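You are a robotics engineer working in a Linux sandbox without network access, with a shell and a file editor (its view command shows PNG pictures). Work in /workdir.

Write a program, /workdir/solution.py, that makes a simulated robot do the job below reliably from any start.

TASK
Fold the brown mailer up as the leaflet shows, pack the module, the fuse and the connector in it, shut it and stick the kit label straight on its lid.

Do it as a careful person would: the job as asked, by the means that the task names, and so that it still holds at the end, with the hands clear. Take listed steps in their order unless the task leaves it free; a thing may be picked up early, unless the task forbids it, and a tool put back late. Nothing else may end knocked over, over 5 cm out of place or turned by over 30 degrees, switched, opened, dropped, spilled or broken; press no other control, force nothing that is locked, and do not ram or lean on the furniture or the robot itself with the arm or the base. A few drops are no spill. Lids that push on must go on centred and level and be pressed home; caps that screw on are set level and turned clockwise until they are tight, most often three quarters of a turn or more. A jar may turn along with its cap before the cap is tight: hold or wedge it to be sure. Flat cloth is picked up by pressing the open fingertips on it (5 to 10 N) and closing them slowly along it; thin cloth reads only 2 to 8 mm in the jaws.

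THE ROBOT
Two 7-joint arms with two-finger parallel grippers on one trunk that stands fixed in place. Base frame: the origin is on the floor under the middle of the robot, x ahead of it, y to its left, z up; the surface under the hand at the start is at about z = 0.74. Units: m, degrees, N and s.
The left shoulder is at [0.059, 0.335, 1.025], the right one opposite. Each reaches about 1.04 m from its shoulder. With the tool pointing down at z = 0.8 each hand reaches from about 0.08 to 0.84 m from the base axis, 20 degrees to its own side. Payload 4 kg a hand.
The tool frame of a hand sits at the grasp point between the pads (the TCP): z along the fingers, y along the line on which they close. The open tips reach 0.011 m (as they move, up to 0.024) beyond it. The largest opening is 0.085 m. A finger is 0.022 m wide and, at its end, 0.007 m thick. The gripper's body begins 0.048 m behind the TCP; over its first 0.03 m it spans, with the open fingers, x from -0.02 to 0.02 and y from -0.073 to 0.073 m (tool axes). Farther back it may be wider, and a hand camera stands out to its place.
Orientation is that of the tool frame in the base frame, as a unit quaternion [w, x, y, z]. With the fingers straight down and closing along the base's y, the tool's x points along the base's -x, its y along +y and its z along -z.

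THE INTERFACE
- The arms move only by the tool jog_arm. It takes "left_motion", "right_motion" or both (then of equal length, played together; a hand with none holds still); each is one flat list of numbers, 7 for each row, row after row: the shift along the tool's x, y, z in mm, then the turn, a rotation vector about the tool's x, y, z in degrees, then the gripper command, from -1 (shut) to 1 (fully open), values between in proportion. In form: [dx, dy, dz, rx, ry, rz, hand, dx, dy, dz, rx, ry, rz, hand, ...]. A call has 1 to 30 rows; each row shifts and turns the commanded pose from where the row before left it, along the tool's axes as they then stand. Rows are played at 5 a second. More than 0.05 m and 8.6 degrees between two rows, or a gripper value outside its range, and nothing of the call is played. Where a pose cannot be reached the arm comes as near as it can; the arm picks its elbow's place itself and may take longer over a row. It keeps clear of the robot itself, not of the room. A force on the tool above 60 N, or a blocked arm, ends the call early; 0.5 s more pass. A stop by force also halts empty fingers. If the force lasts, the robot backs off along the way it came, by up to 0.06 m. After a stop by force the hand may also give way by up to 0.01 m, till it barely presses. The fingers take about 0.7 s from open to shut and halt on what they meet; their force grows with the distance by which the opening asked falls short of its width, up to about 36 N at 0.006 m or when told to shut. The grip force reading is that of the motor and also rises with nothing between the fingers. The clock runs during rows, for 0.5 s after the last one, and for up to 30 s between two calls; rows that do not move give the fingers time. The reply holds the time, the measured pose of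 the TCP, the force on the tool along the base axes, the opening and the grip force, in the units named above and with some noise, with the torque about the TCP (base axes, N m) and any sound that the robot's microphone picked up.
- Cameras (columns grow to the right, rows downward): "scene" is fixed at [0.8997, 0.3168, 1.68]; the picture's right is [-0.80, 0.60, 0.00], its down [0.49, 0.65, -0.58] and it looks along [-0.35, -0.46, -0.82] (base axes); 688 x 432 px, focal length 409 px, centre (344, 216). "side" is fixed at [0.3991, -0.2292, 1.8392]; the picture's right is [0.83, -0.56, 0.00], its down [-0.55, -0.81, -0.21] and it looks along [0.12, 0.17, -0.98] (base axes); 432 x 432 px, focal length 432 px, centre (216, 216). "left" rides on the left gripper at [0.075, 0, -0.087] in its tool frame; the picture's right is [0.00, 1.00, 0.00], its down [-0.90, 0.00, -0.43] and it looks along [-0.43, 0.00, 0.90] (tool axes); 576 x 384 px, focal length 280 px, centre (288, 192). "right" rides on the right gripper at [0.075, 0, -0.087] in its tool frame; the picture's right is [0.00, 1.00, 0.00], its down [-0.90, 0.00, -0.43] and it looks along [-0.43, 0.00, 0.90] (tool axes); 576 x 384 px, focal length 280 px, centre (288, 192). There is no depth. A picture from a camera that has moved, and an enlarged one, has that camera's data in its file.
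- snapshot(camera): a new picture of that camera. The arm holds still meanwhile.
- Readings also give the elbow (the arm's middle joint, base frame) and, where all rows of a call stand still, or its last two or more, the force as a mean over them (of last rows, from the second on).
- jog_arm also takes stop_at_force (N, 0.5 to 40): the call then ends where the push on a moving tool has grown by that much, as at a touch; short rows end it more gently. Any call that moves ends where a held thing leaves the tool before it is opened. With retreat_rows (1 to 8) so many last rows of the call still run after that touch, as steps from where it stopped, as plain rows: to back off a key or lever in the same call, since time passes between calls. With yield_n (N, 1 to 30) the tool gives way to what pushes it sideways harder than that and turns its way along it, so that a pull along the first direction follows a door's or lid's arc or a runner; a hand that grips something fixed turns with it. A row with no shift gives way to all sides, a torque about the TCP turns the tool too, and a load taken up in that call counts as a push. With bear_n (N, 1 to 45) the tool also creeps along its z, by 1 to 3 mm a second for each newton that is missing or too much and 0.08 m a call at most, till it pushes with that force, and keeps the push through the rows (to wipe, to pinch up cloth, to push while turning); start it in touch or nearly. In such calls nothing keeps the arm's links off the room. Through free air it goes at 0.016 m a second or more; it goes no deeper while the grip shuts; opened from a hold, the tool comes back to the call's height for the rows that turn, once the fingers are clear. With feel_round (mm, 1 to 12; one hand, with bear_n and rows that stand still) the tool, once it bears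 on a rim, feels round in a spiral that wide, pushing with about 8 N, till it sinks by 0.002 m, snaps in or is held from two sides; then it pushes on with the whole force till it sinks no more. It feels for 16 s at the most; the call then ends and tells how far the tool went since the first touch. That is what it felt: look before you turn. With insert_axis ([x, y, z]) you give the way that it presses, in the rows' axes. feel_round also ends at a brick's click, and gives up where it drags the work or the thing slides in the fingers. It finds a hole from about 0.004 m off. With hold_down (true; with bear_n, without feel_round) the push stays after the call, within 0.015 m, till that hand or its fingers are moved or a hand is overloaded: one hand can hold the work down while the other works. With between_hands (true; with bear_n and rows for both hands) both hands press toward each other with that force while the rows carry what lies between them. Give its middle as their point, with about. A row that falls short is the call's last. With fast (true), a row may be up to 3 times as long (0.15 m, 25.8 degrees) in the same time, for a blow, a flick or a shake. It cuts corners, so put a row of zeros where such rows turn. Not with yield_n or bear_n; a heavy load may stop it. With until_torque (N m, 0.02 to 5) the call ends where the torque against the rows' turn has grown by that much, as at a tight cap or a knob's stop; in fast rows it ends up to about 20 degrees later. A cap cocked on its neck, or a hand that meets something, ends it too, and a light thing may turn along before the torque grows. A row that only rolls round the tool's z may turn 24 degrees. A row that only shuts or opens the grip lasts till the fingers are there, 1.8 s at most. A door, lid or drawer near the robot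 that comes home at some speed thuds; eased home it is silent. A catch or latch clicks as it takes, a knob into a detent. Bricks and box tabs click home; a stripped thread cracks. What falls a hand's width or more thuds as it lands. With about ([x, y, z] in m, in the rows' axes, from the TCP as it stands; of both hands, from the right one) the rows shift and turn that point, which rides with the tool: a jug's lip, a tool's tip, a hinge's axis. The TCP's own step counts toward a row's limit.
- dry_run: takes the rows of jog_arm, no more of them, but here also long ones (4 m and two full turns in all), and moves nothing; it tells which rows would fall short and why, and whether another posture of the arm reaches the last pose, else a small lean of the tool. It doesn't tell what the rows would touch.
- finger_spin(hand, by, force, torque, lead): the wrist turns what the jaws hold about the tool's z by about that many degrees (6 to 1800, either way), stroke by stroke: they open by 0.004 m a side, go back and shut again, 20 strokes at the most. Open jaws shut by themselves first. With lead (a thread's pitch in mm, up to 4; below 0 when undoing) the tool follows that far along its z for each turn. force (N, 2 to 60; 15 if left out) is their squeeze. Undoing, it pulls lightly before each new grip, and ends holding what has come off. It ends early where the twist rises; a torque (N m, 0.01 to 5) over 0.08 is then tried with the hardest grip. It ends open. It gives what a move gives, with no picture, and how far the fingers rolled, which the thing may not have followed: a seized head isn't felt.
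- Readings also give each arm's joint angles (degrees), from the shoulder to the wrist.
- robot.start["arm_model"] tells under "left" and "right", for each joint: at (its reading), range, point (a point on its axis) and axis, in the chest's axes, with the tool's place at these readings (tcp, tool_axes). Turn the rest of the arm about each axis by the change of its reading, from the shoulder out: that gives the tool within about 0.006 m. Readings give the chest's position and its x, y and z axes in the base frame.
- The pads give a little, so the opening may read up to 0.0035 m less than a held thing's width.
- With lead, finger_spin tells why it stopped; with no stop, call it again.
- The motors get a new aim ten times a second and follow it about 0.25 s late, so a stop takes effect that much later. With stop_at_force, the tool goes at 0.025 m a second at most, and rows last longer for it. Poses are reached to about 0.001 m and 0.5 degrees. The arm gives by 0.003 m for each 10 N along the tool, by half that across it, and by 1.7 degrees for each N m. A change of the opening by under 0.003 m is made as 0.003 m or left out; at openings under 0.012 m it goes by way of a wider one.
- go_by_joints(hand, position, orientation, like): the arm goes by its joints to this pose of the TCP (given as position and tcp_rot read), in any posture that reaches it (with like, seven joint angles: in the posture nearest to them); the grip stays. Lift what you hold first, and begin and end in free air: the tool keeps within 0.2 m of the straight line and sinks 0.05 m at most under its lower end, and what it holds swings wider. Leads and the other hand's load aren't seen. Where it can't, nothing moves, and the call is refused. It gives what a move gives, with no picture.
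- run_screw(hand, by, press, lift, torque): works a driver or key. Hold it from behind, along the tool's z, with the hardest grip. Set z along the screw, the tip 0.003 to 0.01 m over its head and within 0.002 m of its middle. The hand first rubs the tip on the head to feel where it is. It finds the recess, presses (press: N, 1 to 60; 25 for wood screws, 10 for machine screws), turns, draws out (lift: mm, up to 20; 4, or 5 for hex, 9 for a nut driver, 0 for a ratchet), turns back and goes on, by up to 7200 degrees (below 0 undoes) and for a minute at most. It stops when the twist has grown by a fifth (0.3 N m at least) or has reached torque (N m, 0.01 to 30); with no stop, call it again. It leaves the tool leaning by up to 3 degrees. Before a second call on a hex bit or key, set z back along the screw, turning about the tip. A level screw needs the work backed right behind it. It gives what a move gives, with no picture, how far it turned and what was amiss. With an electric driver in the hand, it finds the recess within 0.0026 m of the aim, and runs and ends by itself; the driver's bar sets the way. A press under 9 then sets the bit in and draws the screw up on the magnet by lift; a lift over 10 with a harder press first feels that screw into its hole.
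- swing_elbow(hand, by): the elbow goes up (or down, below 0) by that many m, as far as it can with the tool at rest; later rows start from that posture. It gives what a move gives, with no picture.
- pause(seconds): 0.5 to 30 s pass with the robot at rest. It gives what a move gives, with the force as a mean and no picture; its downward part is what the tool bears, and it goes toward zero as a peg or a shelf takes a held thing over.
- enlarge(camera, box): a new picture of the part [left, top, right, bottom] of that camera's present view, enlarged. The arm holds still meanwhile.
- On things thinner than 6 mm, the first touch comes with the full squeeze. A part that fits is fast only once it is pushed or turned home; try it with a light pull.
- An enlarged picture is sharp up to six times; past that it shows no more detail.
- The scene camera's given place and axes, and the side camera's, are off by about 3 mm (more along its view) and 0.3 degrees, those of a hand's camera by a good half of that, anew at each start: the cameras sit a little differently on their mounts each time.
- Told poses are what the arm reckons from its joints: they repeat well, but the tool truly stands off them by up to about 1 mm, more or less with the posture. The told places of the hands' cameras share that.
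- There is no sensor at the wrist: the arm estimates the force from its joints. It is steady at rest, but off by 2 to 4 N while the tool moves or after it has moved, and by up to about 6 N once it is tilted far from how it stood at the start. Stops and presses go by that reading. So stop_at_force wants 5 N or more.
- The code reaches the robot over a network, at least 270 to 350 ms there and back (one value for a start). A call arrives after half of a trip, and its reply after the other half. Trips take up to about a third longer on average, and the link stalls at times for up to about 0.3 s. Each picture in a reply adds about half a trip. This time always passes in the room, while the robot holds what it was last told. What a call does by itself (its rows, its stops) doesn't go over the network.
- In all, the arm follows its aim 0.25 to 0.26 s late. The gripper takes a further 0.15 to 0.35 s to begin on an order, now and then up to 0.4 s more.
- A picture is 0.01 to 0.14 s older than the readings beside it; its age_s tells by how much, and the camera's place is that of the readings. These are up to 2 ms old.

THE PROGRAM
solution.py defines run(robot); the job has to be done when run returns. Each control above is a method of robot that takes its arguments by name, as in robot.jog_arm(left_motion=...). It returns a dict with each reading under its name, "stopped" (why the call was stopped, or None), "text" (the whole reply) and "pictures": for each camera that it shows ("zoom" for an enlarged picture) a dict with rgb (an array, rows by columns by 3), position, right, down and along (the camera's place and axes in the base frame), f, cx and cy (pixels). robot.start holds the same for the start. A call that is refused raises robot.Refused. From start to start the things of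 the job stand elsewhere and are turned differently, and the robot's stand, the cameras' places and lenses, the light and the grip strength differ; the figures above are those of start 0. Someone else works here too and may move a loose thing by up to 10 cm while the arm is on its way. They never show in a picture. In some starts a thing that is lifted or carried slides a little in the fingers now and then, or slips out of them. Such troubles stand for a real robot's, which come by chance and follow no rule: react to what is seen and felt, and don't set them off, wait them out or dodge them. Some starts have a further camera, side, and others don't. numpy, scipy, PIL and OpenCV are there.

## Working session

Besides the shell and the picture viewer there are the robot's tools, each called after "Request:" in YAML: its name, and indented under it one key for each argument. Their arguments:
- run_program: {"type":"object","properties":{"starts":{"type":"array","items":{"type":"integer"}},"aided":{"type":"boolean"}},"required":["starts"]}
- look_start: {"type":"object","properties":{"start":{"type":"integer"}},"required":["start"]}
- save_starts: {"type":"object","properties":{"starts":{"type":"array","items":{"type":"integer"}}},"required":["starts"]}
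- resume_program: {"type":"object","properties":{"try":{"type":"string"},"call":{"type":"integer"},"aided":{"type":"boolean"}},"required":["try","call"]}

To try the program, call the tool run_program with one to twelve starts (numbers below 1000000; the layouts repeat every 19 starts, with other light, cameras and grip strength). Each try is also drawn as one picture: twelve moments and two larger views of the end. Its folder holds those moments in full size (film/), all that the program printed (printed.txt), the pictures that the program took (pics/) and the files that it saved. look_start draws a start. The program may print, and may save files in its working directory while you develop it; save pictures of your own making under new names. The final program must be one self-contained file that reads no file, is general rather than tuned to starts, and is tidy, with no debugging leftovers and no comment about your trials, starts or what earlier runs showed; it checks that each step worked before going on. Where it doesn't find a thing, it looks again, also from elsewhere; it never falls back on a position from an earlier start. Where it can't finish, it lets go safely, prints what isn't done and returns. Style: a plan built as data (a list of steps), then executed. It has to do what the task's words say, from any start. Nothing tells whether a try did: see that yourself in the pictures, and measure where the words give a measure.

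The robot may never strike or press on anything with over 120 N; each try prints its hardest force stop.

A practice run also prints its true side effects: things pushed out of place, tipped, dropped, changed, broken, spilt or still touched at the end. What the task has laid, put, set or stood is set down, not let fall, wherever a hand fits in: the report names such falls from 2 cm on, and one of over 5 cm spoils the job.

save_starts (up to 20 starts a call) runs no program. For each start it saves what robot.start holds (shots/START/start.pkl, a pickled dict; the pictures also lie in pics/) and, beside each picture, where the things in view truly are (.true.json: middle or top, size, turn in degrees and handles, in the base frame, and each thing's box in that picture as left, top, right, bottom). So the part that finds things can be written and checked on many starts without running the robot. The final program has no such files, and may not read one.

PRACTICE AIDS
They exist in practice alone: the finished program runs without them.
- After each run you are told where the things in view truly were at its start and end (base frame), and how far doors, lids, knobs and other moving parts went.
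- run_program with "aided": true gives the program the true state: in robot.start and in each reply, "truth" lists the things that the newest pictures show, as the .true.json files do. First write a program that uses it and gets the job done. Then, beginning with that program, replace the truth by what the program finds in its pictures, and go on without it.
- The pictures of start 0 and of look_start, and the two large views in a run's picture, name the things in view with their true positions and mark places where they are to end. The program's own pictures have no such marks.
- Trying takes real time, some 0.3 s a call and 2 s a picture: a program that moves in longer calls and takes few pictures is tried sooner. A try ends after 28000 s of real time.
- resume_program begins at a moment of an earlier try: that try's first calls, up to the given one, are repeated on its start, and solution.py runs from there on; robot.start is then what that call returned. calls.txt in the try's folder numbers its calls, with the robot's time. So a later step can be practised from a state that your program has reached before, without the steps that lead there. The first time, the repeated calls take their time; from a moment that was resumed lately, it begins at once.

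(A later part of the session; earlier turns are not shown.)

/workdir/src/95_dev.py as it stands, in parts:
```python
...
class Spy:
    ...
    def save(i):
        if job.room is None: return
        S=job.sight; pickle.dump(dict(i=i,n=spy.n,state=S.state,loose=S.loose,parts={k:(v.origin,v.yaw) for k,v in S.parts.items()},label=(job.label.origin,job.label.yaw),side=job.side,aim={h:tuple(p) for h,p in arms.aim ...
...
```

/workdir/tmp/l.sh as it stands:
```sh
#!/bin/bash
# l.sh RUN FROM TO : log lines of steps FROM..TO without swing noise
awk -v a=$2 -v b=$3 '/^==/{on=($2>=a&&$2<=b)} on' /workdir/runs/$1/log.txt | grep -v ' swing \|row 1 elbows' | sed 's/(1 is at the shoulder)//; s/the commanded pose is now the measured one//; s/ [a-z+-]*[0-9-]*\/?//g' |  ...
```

```bash
cd /workdir && sed -n '60,73p' runs/075_start2/calls.txt | tr '\n' ';'; ls runs/075_start2/film; sed -n 181,207p dev/lib.py | cut -c1-240; grep -l "cage(" runs/0[0-5]*/solution.py | tr '\n' ' '; for s in 1 3; do tmp/l.sh 075_start$s 17 17 | head -14 | cut -c1-200; done; tmp/l.sh 075_start1 12 12 | head -12
```

```text
60 140.7 s snapshot;61 149.7 s jog_arm;62 150.0 s snapshot;63 150.5 s snapshot;64 153.4 s jog_arm;65 154.8 s jog_arm;66 161.6 s jog_arm;67 165.8 s jog_arm;68 167.4 s jog_arm;69 172.0 s jog_arm;70 173.5 s swing_elbow;71 173.8 s snapshot;72 174.3 s snapshot;73 181.8 s jog_arm;00_0s.png
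01_21s.png
02_40s.png
03_68s.png
04_80s.png
05_97s.png
06_109s.png
07_134s.png
08_162s.png
09_195s.png
10_221s.png
11_250s.png
def cage(b,goal,goal_yaw,clear=1.0,z=0.7,gap=0,tilt=0,diag=None,per=3,parts=1):
    import kin
    O,M=b.mailer(); y0=b.truth['brown mailer']['yaw']; d=(goal_yaw-y0+180)%360-180
    n=max(4,int(abs(d)/per)); T=np.linspace(0,1,n+1)
    path=[(O+(np.r_[goal,0.74]-O)*t,Rz(y0+d*t)) for t in T]
    Om,Mm=path[n//2]
    sg=diag or max((1,-1),key=lambda s:abs((Mm@[145,s*68,0])[1]))
    def pose(O,M,sx,cam,c,z): 
        R=M@lean([sx*sind(tilt),0,cosd(tilt)],[0,cam,0]); out=R[:,1]*np.sign(R[:,1]@M[:,0]*sx)
        x=139+c+(6.3 if gap==0 else 0)
        return (O+(M@np.array([sx*x,sx*sg*(57.5+11+c),z+4.5*sind(tilt)])-out*gap/2-R[:,2]*tipz(gap/2))/1000,R,gap/42.5-1)
    sl=1 if (Mm@[145,sg*68,0])[1]>0 else -1; S={'left':sl,'right':-sl}; C={}
    for h in S:
        o=[]
        for cam in(1,-1):
            m,j=kin.margin(h,[pose(O,M,S[h],cam,1,1)[:2] for O,M in path[::3]]); o.append((round(max(abs(j[0]),abs(j[1]))),cam,round(m)))
        C[h]=min(o)[1]; print(h,S[h],min(o),end=' ')
    print()
    for h in S: b.travel(**{h:pose(O,M,S[h],C[h],6,90)})
    b.go(**{h:[pose(O,M,S[h],C[h],6,10),pose(O,M,S[h],C[h],6,z)+(3,),pose(O,M,S[h],C[h],clear,z)+(3,)] for h in S})
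    def rep(): print('   ',*[(np.round((b.meas(h)[0]-b.cmd[h][0])*1000,1).tolist(),b.last[h+'_force']) for h in S])
    rep()
    for seg in np.array_split(np.arange(1,n+1),parts):
        b.go(**{h:[pose(*path[i],S[h],C[h],clear,z) for i in seg] for h in S}); rep()
    O,M=path[-1]
    b.go(**{h:[pose(O,M,S[h],C[h],6,z+1),pose(O,M,S[h],C[h],6,150)] for h in S})
    b.snap('side'); t=b.truth['brown mailer']; print('=>',t['centre'],t['yaw'],'goal',goal,goal_yaw)
runs/018_start12/solution.py runs/019_start12/solution.py runs/020_start12/solution.py == 17 fold the flap #445 t=1178 [22, 29, 141] [20, -24, 141]
  #448 r (507,14,450) err -1.0 1.7 0.7 mis 0 w-96/94 w+97/94 B93/? T-1/-1 F90/90 L-7/-4
  #455 l (508,13,449) err -0.0 0.7 -0.1 mis 0 w-97/94 B93/91 T-1/-1 F89/90 L-7/-4
  #459 left hand o row 16 (row 16: joint 6 at its end ; short by 0.002 m and 4.0 degrees) elbows [0.4249, 0.2171, 1.202] [0.331, -0.241, 1.334] at [0.4513, 0.0393, 0.9306] [0.5082, -0.0838, 0.8076]
  #460 left hand o row 1 (row 1: joint 6 at its end ; short by 0.002 m and 5.0 degrees) elbows [0.429, 0.2221, 1.196] [0.331, -0.241, 1.334] at [0.4499, 0.0393, 0.9302] [0.5081, -0.0838, 0.8075]
  #461 left hand o row 1 (row 1: joint 6 at its end ; short by 0.002 m and 4.0 degrees) elbows [0.4292, 0.222, 1.1968] [0.331, -0.241, 1.334] at [0.4498, 0.0393, 0.9302] [0.5081, -0.0839, 0.8075]
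  #462 left hand o row 1 (row 1: joint 6 at its end ; short by 0.002 m and 4.0 degrees) elbows [0.429, 0.2231, 1.1972] [0.331, -0.241, 1.334] at [0.4491, 0.0392, 0.9299] [0.5081, -0.0839, 0.8075]
  #463 left hand o row 1 (row 1: joint 6 at its end ; short by 0.002 m and 4.0 degrees) elbows [0.43, 0.222, 1.195] [0.331, -0.241, 1.334] at [0.4486, 0.0392, 0.9294] [0.5081, -0.0839, 0.8075]
  #464 left hand o row 1 (row 1: joint 6 at its end ; short by 0.002 m and 4.0 degrees) elbows [0.4321, 0.226, 1.1912] [0.331, -0.241, 1.334] at [0.4477, 0.0395, 0.929] [0.508, -0.0839, 0.8074]
  #464 TROUBLE the left hand can't reach its pose ['fold_flap', 'go', 'move']
  #468 left hand o row 9 (row 9: joint 6 at its end ; short by 0.023 m and 1.0 degrees) elbows [0.4359, 0.235, 1.1879] [0.2079, -0.2488, 1.4099] at [0.4487, 0.0399, 0.9311] [0.507, -0.1858, 1.03]
  #470 left hand o row 1 (row 1: joint 6 at its end ; short by 0.023 m and 0.0 degrees) elbows [0.432, 0.228, 1.1929] [0.2079, -0.2488, 1.4099] at [0.4494, 0.04, 0.9315] [0.507, -0.1858, 1.03]
  #472 left hand o row 1 (row 1: joint 6 at its end ; short by 0.023 m and 1.0 degrees) elbows [0.4281, 0.224, 1.199] [0.2079, -0.2488, 1.4099] at [0.45, 0.04, 0.9322] [0.507, -0.1858, 1.03]
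  #473 left hand o row 1 (row 1: joint 6 at its end ; short by 0.023 m and 1.0 degrees) elbows [0.4311, 0.228, 1.1961] [0.2079, -0.2488, 1.4099] at [0.451, 0.0401, 0.9332] [0.507, -0.1858, 1.03]
== 17 fold the flap #434 t=1142 [22, 26, 141] [22, -23, 140]
  #437 r (528,6,90) err -0.2 1.8 -0.3 mis 0 w-99/96 w+98/96 B91/? T-6/-1 F91/90 L-5/-4
  #444 l (527,4,90) err -1.2 0.4 -0.1 mis 0 w-99/96 B92/90 T-6/-1 F90/90 L-6/-4
  #448 left hand o row 16 (row 16: joint 6 at its end ; short by 0.002 m and 3.0 degrees) elbows [0.41, 0.1891, 1.212] [0.34, -0.2321, 1.323] at [0.4687, 0.0298, 0.9331] [0.5287, -0.0919, 0.8071]
  #449 left hand o row 1 (row 1: joint 6 at its end ; short by 0.003 m and 4.0 degrees) elbows [0.4238, 0.209, 1.1989] [0.34, -0.2321, 1.323] at [0.4676, 0.0296, 0.9328] [0.5286, -0.092, 0.8069]
  #450 left hand o row 1 (row 1: joint 6 at its end ; short by 0.003 m and 4.0 degrees) elbows [0.436, 0.226, 1.1841] [0.34, -0.2321, 1.323] at [0.4655, 0.0297, 0.9316] [0.5286, -0.092, 0.8068]
  #452 left hand o row 1 (row 1: joint 6 at its end ; short by 0.002 m and 4.0 degrees) elbows [0.4289, 0.2161, 1.192] [0.3399, -0.2319, 1.3231] at [0.4651, 0.0299, 0.9311] [0.5286, -0.0921, 0.8067]
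  #454 left hand o row 1 (row 1: joint 6 at its end ; short by 0.005 m and 8.0 degrees) elbows [0.4269, 0.2121, 1.1929] [0.3401, -0.2311, 1.323] at [0.4657, 0.03, 0.9311] [0.5286, -0.0921, 0.8067]
  #455 left hand o row 1 (row 1: joint 6 at its end ; short by 0.003 m and 5.0 degrees) elbows [0.4312, 0.2201, 1.1898] [0.3399, -0.232, 1.323] at [0.4657, 0.0301, 0.9313] [0.5286, -0.0921, 0.8067]
  #455 TROUBLE the left hand can't reach its pose ['fold_flap', 'go', 'move']
  #459 left hand o row 9 (row 9: joint 6 at its end ; short by 0.023 m and 1.0 degrees) elbows [0.436, 0.2309, 1.1859] [0.2239, -0.2311, 1.3989] at [0.4666, 0.0318, 0.9325] [0.5296, -0.1929, 1.0303]
  #461 left hand o row 1 (row 1: joint 6 at its end ; short by 0.023 m and 1.0 degrees) elbows [0.4321, 0.2251, 1.191] [0.2251, -0.2308, 1.3991] at [0.4666, 0.0316, 0.9339] [0.5298, -0.1931, 1.0304]
  #463 left hand o row 1 (row 1: joint 6 at its end ; short by 0.023 m and 1.0 degrees) elbows [0.43, 0.222, 1.1929] [0.2251, -0.2308, 1.3991] at [0.4678, 0.0319, 0.9346] [0.5299, -0.193, 1.0305]
  #465 left hand o row 1 (row 1: joint 6 at its end ; short by 0.022 m and 1.0 degrees) elbows [0.431, 0.225, 1.1929] [0.2251, -0.2308, 1.3991] at [0.4673, 0.0319, 0.936] [0.5299, -0.1931, 1.0304]
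== 12 pack the module #329 t=911 [26, 19, 136] [20, -24, 141]
  #331 l (501,12,449) err -0.5 0.2 0.3 mis 0 B88/? T-1/1 F88/91 L1/-1
  #337 left hand o row 4 (row 4: joint 4 at its end ; short by 0.009 m and 0.0 degrees) elbows [0.3569, 0.579, 1.189] [0.087, -0.3291, 1.4448] at [0.2817, 0.292, 0.7765] [0.3799, -0.3794, 1.0292]
  #339 left hand o row 1 (row 1: joint 4 at its end ; short by 0.008 m and 0.0 degrees) elbows [0.337, 0.556, 1.246] [0.087, -0.3291, 1.4448] at [0.2827, 0.2918, 0.776] [0.3799, -0.3794, 1.0292]
  #341 left hand o row 1 (row 1: joint 4 at its end ; short by 0.007 m and 1.0 degrees) elbows [0.3411, 0.56, 1.2371] [0.087, -0.3291, 1.4448] at [0.2822, 0.2914, 0.776] [0.3799, -0.3794, 1.0292]
  #343 left hand o row 1 (row 1: joint 4 at its end ; short by 0.007 m and 1.0 degrees) elbows [0.3392, 0.5588, 1.242] [0.087, -0.3291, 1.4448] at [0.2822, 0.2919, 0.776] [0.3799, -0.3794, 1.0292]
  #345 left hand o row 1 (row 1: joint 4 at its end ; short by 0.007 m and 1.0 degrees) elbows [0.3421, 0.562, 1.2331] [0.087, -0.3291, 1.4448] at [0.2813, 0.2916, 0.7759] [0.3798, -0.3795, 1.0292]
  #347 left hand o row 1 (row 1: joint 4 at its end ; short by 0.007 m and 1.0 degrees) elbows [0.3371, 0.5529, 1.2502] [0.087, -0.3291, 1.4448] at [0.2818, 0.2913, 0.7758] [0.3797, -0.3795, 1.0292]
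  #347 TROUBLE the left hand can't reach its pose ['pack', 'pick', 'go', 'move']
  #352 heard thud
  #354 l (500,12,449) err -0.7 -0.1 0.3 mis 0 B89/89 T-2/1 F88/91 L0/-1
  #368 l (500,12,449) err -0.7 0.2 0.3 mis 0 B89/? T-3/1 F88/91 L0/-1
```

```bash
cd /workdir && tmp/l.sh 075_start4 3 7 230; python3 -c "
from PIL import Image
fs=['runs/075_start2/film/08_162s.png']
import glob
fs+=sorted(glob.glob('runs/075_start4/film/*'))[-5:]
ims=[Image.open(f).convert('RGB') for f in fs]
w,h=ims[0].size; print(w,h,fs)
o=Image.new('RGB',(3*w,2*h))
for k,i in enumerate(ims): o.paste(i,(k%3*w,k//3*h))
o.save('tmp/o.png')"
```

```text
== 3 raise the back wall #84 t=200 [21, 26, 141] [27, -29, 139]
  #87 r (519,52,-2) err -0.3 -2.0 0.3 mis 0
  #93 l (520,55,-1) err 1.4 1.5 0.6 mis 0
  #106 l (520,57,-1) err 0.4 1.7 -0.1 mis 0 B57/56 T0/? L8/?
  #119 lr (521,54,-2) err 1.0 0.5 0.5 mis 9 B86/87 T-5/1 L-1/-4
== 4 raise the front wall #119 t=293 [22, 29, 141] [26, -28, 139]
  #122 l (519,55,-1) err -0.8 1.2 0.6 mis 7 B85/87 T-3/1 L-0/-4
  #128 r (521,53,-2) err -0.1 -1.4 0.1 mis 2 B84/84 T-3/? L-1/-4
  #148 lr (525,55,-1) err 2.1 -0.5 0.4 mis 15 B83/84 T-4/1 F89/87 L-2/-4
== 5 turn the lid towards the robot #148 t=374 [23, 31, 141] [26, -28, 139]
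  #151 lr (525,55,-1) err 2.1 -0.5 0.4 mis 17 B83/84 T-4/1 F88/87 L-1/-4
  #154 l (524,56,-1) err 0.9 -0.1 0.2 mis 11 B81/84 T-3/1 F87/87 L1/-4
  #165 lr (374,106,89) err 0.2 -0.1 -0.1 mis 11 B77/? T-3/1 F86/? L3/-4
== 6 fold in the first two ears #165 t=421 [8, 33, 144] [18, -29, 143]
  #168 r (374,102,89) err -0.4 -3.6 0.0 mis 6 B75/81 T-3/1 F86/87 L4/-4
  #174 l (375,107,89) err 0.6 0.5 -0.2 mis 5 B75/80 T-3/? F121/90 L5/-4
  #197 l (375,108,89) err 0.7 1.2 0.0 mis 2 fe+90/82 B73/75 T-3/? F121/90 L2/-4
== 7 fold in the other two ears #199 t=513 [8, 32, 144] [22, -19, 138]
  #202 l (384,111,93) err 10.5 4.6 3.5 mis 33 be+90/92 fe+90/82 B71/75 T-4/1 F121/88 L-1/-4
  #205 TROUBLE the fingers missed the front wall ['fold_ears', 'hold_front']
  #211 l (373,109,96) err 10.0 3.5 2.6 mis 21 be+90/92 fe+90/82 B73/76 T-4/1 F121/88 L-3/-4
  #214 TROUBLE the fingers missed the front wall ['fold_ears', 'hold_front']
  #220 l (363,108,98) err 9.9 4.3 3.1 mis 21 be+90/92 fe+90/82 B74/77 T-3/1 F120/88 L-5/-4
  #223 TROUBLE the fingers missed the front wall ['fold_ears', 'hold_front']
640 400 ['runs/075_start2/film/08_162s.png', 'runs/075_start4/film/07_253s.png', 'runs/075_start4/film/08_317s.png', 'runs/075_start4/film/09_400s.png', 'runs/075_start4/film/10_500s.png', 'runs/075_start4/film/11_587s.png']
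```

View /workdir/tmp/o.png

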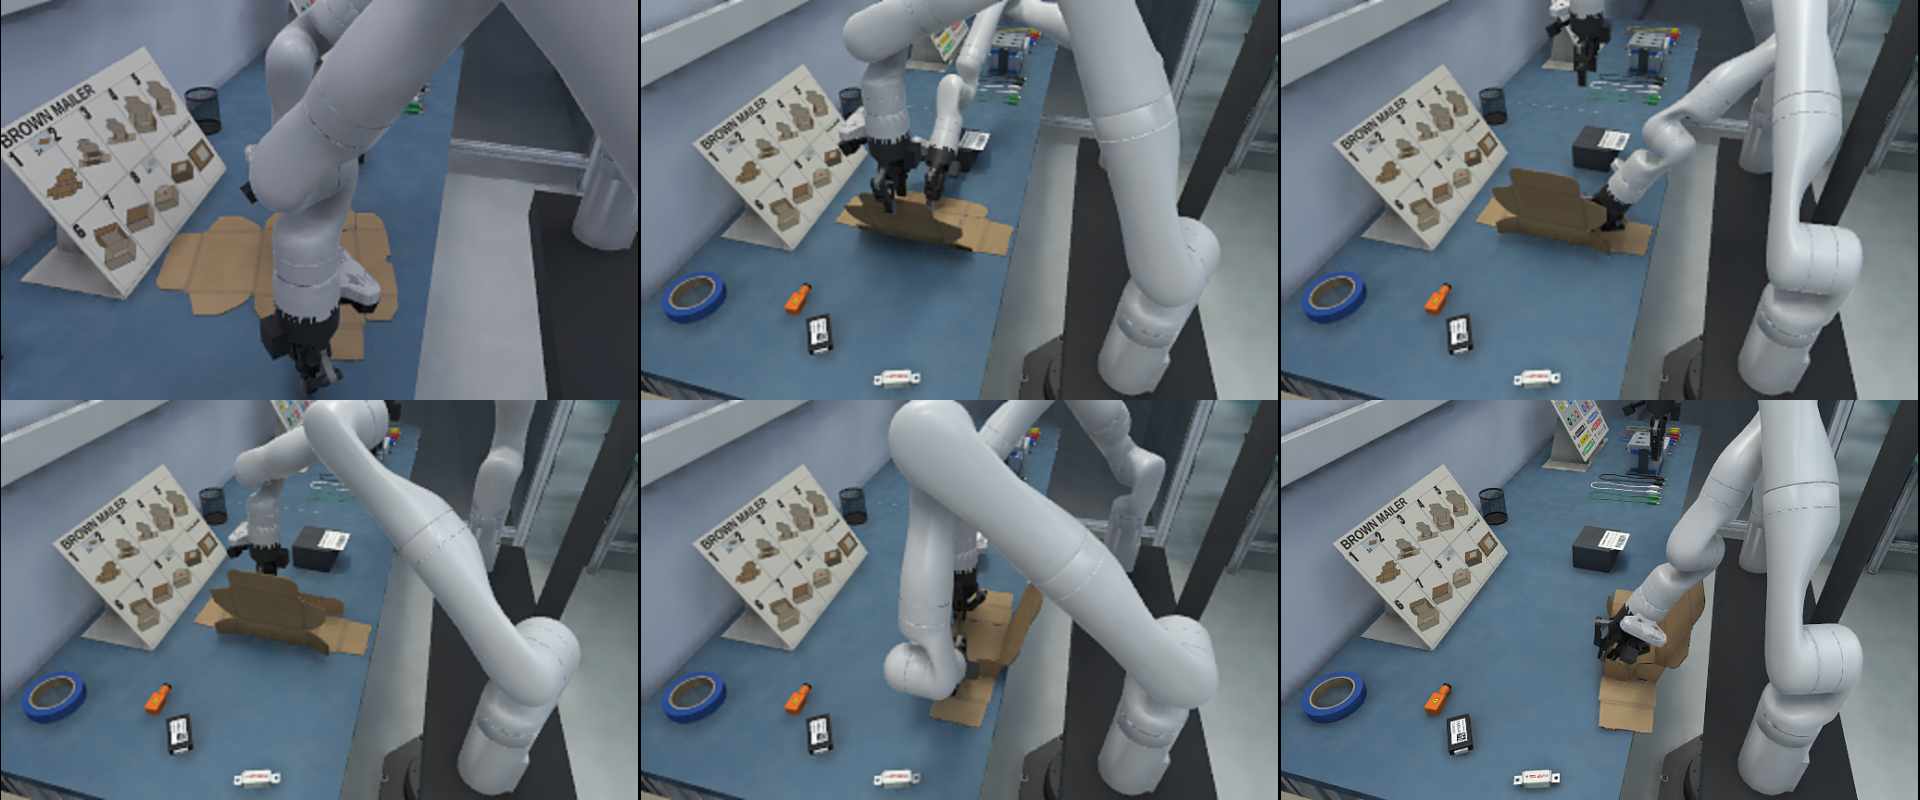

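```bash
cd /workdir && for r in 0{04,05,06,07,08,09,10,11,12,13,14,15,16,17,18}; do d=$(ls -d runs/${r}_* | head -1); echo "$d: $(grep -ci 'drag\|slide\|spin' $d/solution.py) $(wc -l < $d/solution.py)"; done | tr '\n' ';'; echo; tail -n 22 runs/017_start12/solution.py | cut -c1-200; head -c 1200 runs/017_start12/printed.txt; echo ------; head -c 700 runs/018_start12/printed.txt; grep -h parts runs/075_*/log.txt | grep edge
```

```text
runs/004_start4: 0 26;runs/005_start4: 0 14;runs/006_start4: 0 22;runs/007_start4: 0 18;runs/008_start4: 0 24;runs/009_start4: 1 27;runs/010_start4: 10 24;runs/011_start4: 10 25;runs/012_start4: 0 33;runs/013_start4: 0 19;runs/014_start4: 0 27;runs/015_start2: 0 12;runs/016_start2: 0 12;runs/017_start3: 0 31;runs/018_start12: 0 6;
------
{'name': 'brown mailer', 'centre': [0.342, 0.019, 0.741], 'size': [0.181, 0.113, 0.003], 'yaw': -81.0, 'tilt': 0, 'foot_top_z': [0.74, 0.743]}
left -1 (np.float64(76.87568118686339), 1, np.float64(23.11272800569543))
right 1 (np.float64(95.6844007586356), -1, np.float64(11.566169062329038))
in t 13.2 | l [0.3876 0.1745 0.7647] err [-0.2  0.1 -0.1] F [-0.7 -0.4  0.4] gap 0.0 | r [ 0.2962 -0.1361  0.7651] err [-0.   0.3  0.3] F [ 0.9 -2.3  1.2] gap 0.0
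moved t 21.6 | l [ 0.5563 -0.0398  0.7663] err [ 0.  -0.3  1.5] F [-0.1  3.1  6.1] gap 0.0 | r [0.2628 0.1004 0.7667] err [-0.9  0.9  1.9] F [ 0.4 -3.   7.2] gap 0.0
    {'left lid wing': 0.0, 'right front ear': -0.0, 'left back ear': 0.1, 'fron  parts {'module': [536.0, 187.0], 'connector': [705.0, 145.0], 'fuse': [585.0, 270.0]} edge 350.0
  parts {'fuse': [469.0, 428.0], 'module': [278.0, 291.0], 'connector': [382.0, 254.0]} edge 200.0
  parts {'fuse': [732.0, 82.0], 'module': [653.0, 97.0], 'connector': [540.0, 90.0]} edge 350.0
  parts {'module': [512.0, 221.0], 'connector': [670.0, 162.0], 'fuse': [581.0, 361.0]} edge 400.0
  parts {'module': [609.0, 401.0], 'connector': [362.0, 368.0], 'fuse': [456.0, 341.0]} edge 300.0
  parts {'fuse': [487.0, 217.0], 'connector': [505.0, 306.0], 'module': [374.0, 315.0]} edge 195.0
  parts {'fuse': [513.0, 330.0], 'module': [572.0, 404.0], 'connector': [632.0, 277.0]} edge 250.0
  parts {'module': [407.0, 503.0], 'fuse': [311.0, 344.0], 'connector': [618.0, 290.0]} edge 200.0tail: cannot open 'runs/017_start12/solution.py' for reading: No such file or directory
head: cannot open 'runs/017_start12/printed.txt' for reading: No such file or directory
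```

```bash
cd /workdir && tail -n 18 runs/011_start4/solution.py | cut -c1-180; cut -c1-200 runs/011_start4/printed.txt | head -14; echo; tail -n 14 runs/017_start3/solution.py | cut -c1-180;  cut -c1-220 runs/017_start3/printed.txt | head -8
```

```text
    b.go(right=[(np.array([0.45,-0.25,1.0]),DOWN)])
    R0=Rz(90)@DOWN
    b.travel(left=(np.array([0.45,0.1,0.9]),R0)); print(b.last['left_joint angles'])
    def drag(tag,R,off,g,depth,d,step=0.006):
        o=where(); P=o+[0,0.0,0.003]; off=np.array(off); d=np.array(d)
        b.go(left=[tip_pose(P+[0,0,0.04],R,off)+(g,5),tip_pose(P+[0,0,0.008],R,off),tip_pose(P-[0,0,depth],R,off)+(g,4)]); f0=np.array(b.last['left_force'])
        b.go(left=[tip_pose(P-[0,0,depth]+d,R,off)],step=step); f1=np.array(b.last['left_force'])
        b.go(left=[tip_pose(P+[0,0,0.04]+d,R,off)])
        print(tag,'asked',d[:2],'moved',(where()-o)[:2],f0,f1)
    drag('shut light',R0,(0,0,0.024),-1,0.0015,(-0.04,0,0))
    drag('shut heavy',R0,(0,0,0.024),-1,0.007,(0.04,0,0))
    drag('shut slow',R0,(0,0,0.024),-1,0.003,(-0.04,0,0),0.0015)
    drag('shut ry30',R0@Ry(-30),(0.008,0,0.0235),-1,0.003,(0.04,0,0))
    drag('half open',R0,(0,0,0.022),0,0.003,(-0.04,0,0))
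    drag('open along x',R0,(0,0,0.0105),1,0.003,(0,0.04,0))
    drag('open light',R0,(0,0,0.0105),1,0.001,(0,-0.04,0))
    drag('open heavy',R0,(0,0,0.0105),1,0.008,(0.04,0,0))
    drag('open fast',R0,(0,0,0.0105),1,0.003,(-0.04,0,0),0.02)
[13.0, 31.3, -26.2, 96.9, 16.3, 55.8, 44.9]
shut light asked [-0.04  0.  ] moved [-0.014 -0.001] [-0.1  1.1  1.4] [2.  1.5 3.4]
shut heavy asked [0.04 0.  ] moved [ 0.024 -0.001] [-1.1  2.6 13.3] [-5.6  0.7 13.2]
shut slow asked [-0.04  0.  ] moved [-0.018  0.   ] [-0.5  2.5  7.1] [ 2.4 -0.3  7.6]
shut ry30 asked [0.04 0.  ] moved [0.023 0.001] [ 0.4  2.1 11.5] [-2.7  0.8 10.3]
half open asked [-0.04  0.  ] moved [-0.014 -0.001] [-0.9  1.5  7. ] [1.9 0.6 7.1]
open along x asked [0.   0.04] moved [0.002 0.026] [-2.4  2.3  8. ] [-0.6 -2.1  6.7]
open light asked [ 0.   -0.04] moved [ 0.    -0.017] [-0.7  0.9  4.4] [-1.6  2.6  3.5]
STOPPED stopped in row 2 (left hand): the held thing left the tool; the commanded pose is now the measured one
open heavy asked [0.04 0.  ] moved [0.028 0.001] [-3.3  4.9 18.6] [-6.2 -1.  15.4]
open fast asked [-0.04  0.  ] moved [-0.016 -0.001] [-0.8  2.3  4.7] [2.9 1.3 6.2]

    a0=15
    for a1 in (60,90,110,125,140):
        b.go(right=[F(-130,12,30) if a1==60 else F(-125,20,20)]+[at(a,np.clip(80-a,0,35)) for a in np.linspace(a0,a1,12)]+[(None,None,None,2)]); w.look(f'at {a1}')
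        b.go(right=[at(a,0) for a in np.linspace(a1,max(60,a1-50),5)]+[F(-125,35,10)]); w.look('   free'); a0=max(20,a1-50)
    b.go(right=[F(-125,150,0)])
    Rb=lambda t:lean([0,sind(t),cosd(t)],[1,0,0])
    G=lambda y,z,t=5,n=None:P([35,y,z],Rb(t),85,-1,n)
    b.go(right=[G(283,150),G(283,10),G(281,-1,n=3),G(274.3-5,-1,n=5)]); w.look('flap edge')
    b.go(right=[G(56.5+218*cosd(a)-5,-1+218*sind(a),5+a*6) for a in np.linspace(0,6,9)[1:]]); w.look('6')
    a0=6
    for a1 in (15,30,60):
        b.go(right=[G(56.5+(218-min(20,a))*cosd(a)+min(12,a-6)*sind(a),(218-min(20,a))*sind(a)-min(12,a-6)*cosd(a),41) for a in np.linspace(a0,a1,9)[1:]]); w.look(a1); a0=a1
    b.snap('scene')
    b.go(right=[G(56.5+198*cosd(a)+12*sind(a),198*sind(a)-12*cosd(a),41) for a in np.linspace(60,12,9)[1:]]); w.look('back')
hold F [-6.4 -7.3 28.6] e [ 0.5  0.8 17.1] {} ([0.532, -0.097], -99.0, 0)
edge F [  3.9 -12.4   6.1] e [ 1.2 -6.9  0.7] {} ([0.536, -0.098], -98.0, 0)
36 F [-0.1 -0.8  0.7] e [ 0.2 -0.2  0.5] {} ([0.538, -0.098], -98.0, 0)
free F [ 0.9 -2.3 -0.4] e [-0.  -0.7 -0.1] {} ([0.538, -0.098], -98.0, 0)
at 60 F [ 1.1 -1.4 -0.1] e [0.2 0.2 0.2] {} ([0.538, -0.098], -98.0, 0)
   free F [ 1.4 -0.8 -0.7] e [ 0.2 -0.2 -0.1] {} ([0.538, -0.098], -98.0, 0)
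at 90 F [ 0.8 -2.3  0.3] e [-0.1  0.5 -0.7] {} ([0.538, -0.098], -98.0, 0)
   free F [-0.2  0.2  1.1] e [-0.2  0.6 -0.1] {} ([0.538, -0.098], -98.0, 0)
```

```bash
cd /workdir && for s in 0 1 3 5 6; do echo "--- $s"; tmp/l.sh 075_start$s 10 20 | grep -a "heard\|STOP\|^== 1[0-9]\|label \|^== 20" | grep -av "^== 1[3-7]" | cut -c1-90 | sed 's/\[[0-9].*//' | tr '\n' ';' | sed 's/  */ /g'; echo; done; tmp/l.sh 075_start0 18 20; ls runs/075_start0/pics | tail -22 | grep png | tr '\n' ' '
```

```text
--- 0
== 10 roll in the first side wall #317 t=840 ; #340 heard click, click;== 11 roll in the other side wall #345 t=922 ; #361 heard click, click;== 12 pack the module #367 t=990 ; #410 STOP stopped in row 9 (left hand): the held thing left the tool; ; #502 STOP stopped in row 5 (right hand): the held thing left the tool; ;== 18 shut the lid #504 t=1299 ;== 19 take the label #526 t=1356 ; #537 label right lag ;== 20 stick the label on the lid #537 t=1382 ;
--- 1
== 10 roll in the first side wall #279 t=764 ; #301 heard click, click;== 11 roll in the other side wall #307 t=846 ; #325 heard click, click;== 12 pack the module #329 t=911 ; #352 heard thud;
--- 3
== 10 roll in the first side wall #292 t=789 ; #313 heard click, click;== 11 roll in the other side wall #320 t=869 ; #338 heard click, click;== 12 pack the module #342 t=935 ;
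--- 5
== 10 roll in the first side wall #308 t=851 ; #330 heard click, click;== 11 roll in the other side wall #337 t=936 ; #353 heard click, click;== 12 pack the module #360 t=1003 ;== 18 shut the lid #471 t=1274 ;== 19 take the label #492 t=1332 ; #504 label right lag [-0.5, 1.1, 0.1] F [-0.0, -2.0, 2.0] gap 0.4;== 20 stick the label on the lid #504 t=1359 ;
--- 6
== 10 roll in the first side wall #250 t=711 ; #271 heard click, click;== 11 roll in the other side wall #279 t=797 ; #295 heard click, click;== 12 pack the module #301 t=863 ;== 18 shut the lid #415 t=1132 ;== 19 take the label #437 t=1191 ; #448 label right lag ;== 20 stick the label on the lid #448 t=1217 ;
== 18 shut the lid #504 t=1299 [25, 38, 140] [16, -24, 142]
  #507 r (464,-3,450) err -1.2 -0.2 0.0 mis 0 w-99/96 w+97/94 B92/89 T39/36 F90/? L-5/-3
  #513 l (464,-2,450) err -0.9 1.4 0.0 mis 0 w-98/96 B92/89 T39/36 F89/90 L-6/-3
  #526 lr (464,-2,450) err -0.9 0.3 0.1 mis 0 w-98/96 w+98/94 B93/? T89/? F90/? L87/?
== 19 take the label #526 t=1356 [25, 39, 140] [18, -27, 142]
  #537 label right lag [0.4, 0.5, -0.1] F [-4.0, 0.0, 0.0] gap 0.3
== 20 stick the label on the lid #537 t=1382 [8, 40, 144] [23, -59, 131]
  #539 l (465,-1,450) err -0.5 1.0 0.1 mis 0 w+98/94 B93/91 T89/? F90/90 L88/92
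  #557 lr (470,2,449) err -0.5 0.2 -0.2 mis 0 w-98/96 w+98/94 B93/91 T89/88 F90/90 L88/92
584_left.png 585_right.png 588_right.png 590_right.png 596_right.png 598_left.png 601_left.png 602_right.png 616_left.png 617_right.png 619_left.png 
```

```bash
cd /workdir; wc -l src/*.py; cat build.sh; cat src/10_base.py src/15_blank.py
```

```text
  133 src/10_base.py
   64 src/15_blank.py
  181 src/20_arms.py
  266 src/30_sight.py
  125 src/40_room.py
  149 src/50_poses.py
  379 src/60_job.py
  255 src/70_pack.py
   25 src/80_plan.py
   75 src/95_dev.py
 1652 total
#!/bin/bash
# usage: build.sh LAST TRIES [RESUME [EXPFILE]]
cd /workdir; cat src/[1-8]*.py src/95_dev.py $4 > solution.py; echo "LAST=$1; TRIES=$2; RESUME='$3'" >> solution.py; python3 -c "
import ast;ast.parse(open('solution.py').read())"; python3 -m pyflakes solution.py 2>/dev/null | grep -v 'imported but\|multiple imports'
"""Fold the mailer, pack the three parts, shut the lid and stick the kit label on it.

Lengths are in mm, angles in degrees. The mailer's frame has its origin under the middle
of its floor, x along its length, y from the front wall to the back wall, and z up.
"""
import re
from collections import namedtuple

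import cv2
import numpy as np
from scipy import ndimage
from scipy.optimize import minimize
from scipy.spatial import KDTree
from scipy.spatial.transform import Rotation

X, Y, Z = np.eye(3)
HANDS = ("left", "right")
OTHER = {"left": "right", "right": "left"}
OUTWARD = {"left": 1, "right": -1}  # the sign of the base's y on each hand's side
OPEN = 85.0                         # the largest opening
HIGH = 290.0                        # travel height of the grasp point over the table


class Trouble(Exception):
    """A step went wrong, and may be tried again."""


# ---------------------------------------------------------------- geometry

def sin(angle):
    return np.sin(np.radians(angle))


def cos(angle):
    return np.cos(np.radians(angle))


def wrap(angle, period=360):
    return (angle + period / 2) % period - period / 2


def norm(v):
    return np.linalg.norm(v, axis=-1)


def unit(v):
    return v / norm(v)[..., None]


def heading(v):
    return np.degrees(np.arctan2(v[..., 1], v[..., 0]))


def rotation(vector):
    return cv2.Rodrigues(np.radians(vector))[0]


def steps(start, end, size):
    """Values from after start up to end, at most size apart."""
    count = max(1, int(np.ceil(np.abs(np.subtract(end, start)).max() / size)))
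    return np.linspace(start, end, count + 1)[1:]


def through(keys, size):
    """Values from the first key through all others, at most size apart."""
    keys = np.array(keys, float)
    return [keys[0]] + [k for a, b in zip(keys, keys[1:]) for k in steps(a, b, size)]


def lean(towards, angle, camera):
    """Tool axes with the wrist leaning from upright one way, and the camera on a given side."""
    z = -towards * sin(angle) - Z * cos(angle)
    x = unit(camera - z * (camera @ z))
    return np.c_[x, np.cross(z, x), z]


def upright(axes):
    """The nearest tool axes that point straight down."""
    axis = np.cross(axes[:, 2], -Z)
    angle = np.degrees(np.arctan2(norm(axis), -axes[2, 2]))
    return rotation(axis / (norm(axis) + 1e-9) * angle) @ axes


def tip_reach(gap):
    """How far the fingertips stand beyond the grasp point at this opening."""
    return np.sqrt(57.15 ** 2 - (gap / 2 - 4.9) ** 2) - 32.84


class Pose(namedtuple("Pose", "at axes gap rows", defaults=[1])):
    """A place and turn of the grasp point, an opening, and the fewest rows to get there."""

    def shift(self, by):
        return self._replace(at=self.at + by)

    def back(self, distance):
        return self.shift(-distance * self.axes[:, 2])

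    def grip(self, gap):
        return self._replace(gap=gap)

    def slow(self, rows):
        return self._replace(rows=rows)


class Frame:
    """A level frame in which the fingertips' places are given; side -1 mirrors its x."""

    def __init__(self, origin, yaw, side=1):
        self.origin, self.yaw, self.side = np.array(origin, float), float(yaw), side
        self.axes = rotation(Z * self.yaw) * [side, 1, 1]

    def to_base(self, points):
        return self.origin + np.asarray(points, float) @ self.axes.T

    def from_base(self, points):
        return (np.asarray(points, float) - self.origin) @ self.axes

    def shifted(self, by):
        return Frame(self.to_base(by), self.yaw, self.side)

    def tip(self, point, axes, gap=0.0, finger=None):
        """The pose with the point between the tips, or at the pad edge on the finger's side."""
        across = 0 if finger is None else np.sign(axes[:, 1] @ finger)
        offset = axes @ [0, across * gap / 2, tip_reach(gap)]
        return Pose(self.to_base(point - offset), self.axes @ axes * [1, self.side, 1], gap)

    def touch(self, point, push, axes):
        """The pose in which the shut fingertips touch a face at the point, pushing one way."""
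        x, y, z = push @ axes
        depth = 7 * abs(x) + 6.3 * abs(y) + 4 * np.hypot(x, z)
        return self.tip(point - push * depth + 4 * axes[:, 2], axes)


# ---------------------------------------------------------------- the mailer's shape

CARD = 3.0  # its thickness
Panel = namedtuple("Panel", "parent outward hinge outline")
EAR = np.array([(87.4, 59.3), (135, 59.3), (139, 62.5), (139, 96), (114, 110), (87.4, 111.5)])
PANELS = {  # the half of the flat blank with x over 0, in convex pieces
    "floor": Panel(None, X, 0, [(0, -56.5), (90.8, -56.5), (90.8, 56.5), (0, 56.5)]),
    "front": Panel("floor", -Y, 56.5, [(0, -56.5), (87.4, -56.5), (87.4, -113.6), (12, -113.6),
                                       (0, -101)]),
    "back": Panel("floor", Y, 56.5, [(0, 56.5), (87.4, 56.5), (87.4, 114.5), (0, 114.5)]),
    "lid": Panel("back", Y, 114.5, [(0, 114.5), (79.7, 114.5), (79.7, 224.2), (0, 224.2)]),
    "flap": Panel("lid", Y, 224.2, [(0, 224.2), (74.7, 224.2), (74.7, 252), (72.5, 262),
                                    (68, 268), (62, 272.5), (52, 274.3), (0, 274.3)]),
    "front ear": Panel("front", X, 87.4, EAR * [1, -1]),
    "back ear": Panel("back", X, 87.4, EAR),
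    "wing": Panel("lid", X, 79.7, [(79.7, 116.5), (87, 118), (97, 123.5), (106, 132), (116, 144),
                                   (127.5, 163), (127.5, 200), (79.7, 216)]),
    "outer": Panel("floor", X, 90.8, [(90.8, -57.2), (148.9, -57.2), (148.9, 57.2), (90.8, 57.2)]),
    "strip": Panel("outer", X, 148.9, [(148.9, -53.7), (155.7, -53.4), (155.7, 53.4),
                                       (148.9, 53.7)]),
    "inner": Panel("strip", X, 155.7, [(155.7, -53.4), (210.5, -50.5), (212, -30), (212, 30),
                                       (210.5, 50.5), (155.7, 53.4)]),
}
SPINE = ("front", "back", "lid", "flap")  # the panels that both halves share


def crease(name, side):
    return name if name in SPINE else (name, side)


def folded(name, angles):
    """The turn and the shift that take a panel from the flat blank to its folded place."""
    parent, outward, hinge, _ = PANELS[name]
    if parent is None:
        return np.eye(3), np.zeros(3)
    turn, shift = folded(parent, angles)
    own = rotation(np.array([outward[1], -outward[0], 0]) * angles.get(name, 0))
    pivot = outward * hinge + Z * CARD / 2
    return turn @ own, turn @ (pivot - own @ pivot) + shift


def on_panel(name, angles, out, across=0.0):
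    """A point in a panel's middle plane, the way out from its crease, and its inner normal."""
    _, outward, hinge, _ = PANELS[name]
    turn, shift = folded(name, angles)
    flat = outward * (hinge + out) + across * (X + Y - abs(outward)) + Z * CARD / 2
    return turn @ flat + shift, turn @ outward, turn @ Z


def slab(outline, thickness):
    return np.array([(x, y, z) for x, y in outline for z in (0, thickness)])


def pieces(creases):
    """The corners of each piece of card in the mailer's frame, for given crease angles."""
    found = []
    for side in (1, -1):
        angles = {name: creases.get(crease(name, side), 0) for name in PANELS}
        for name, panel in PANELS.items():
            turn, shift = folded(name, angles)
            found.append((slab(panel.outline, CARD) @ turn.T + shift) * [side, 1, 1])
    return found
```

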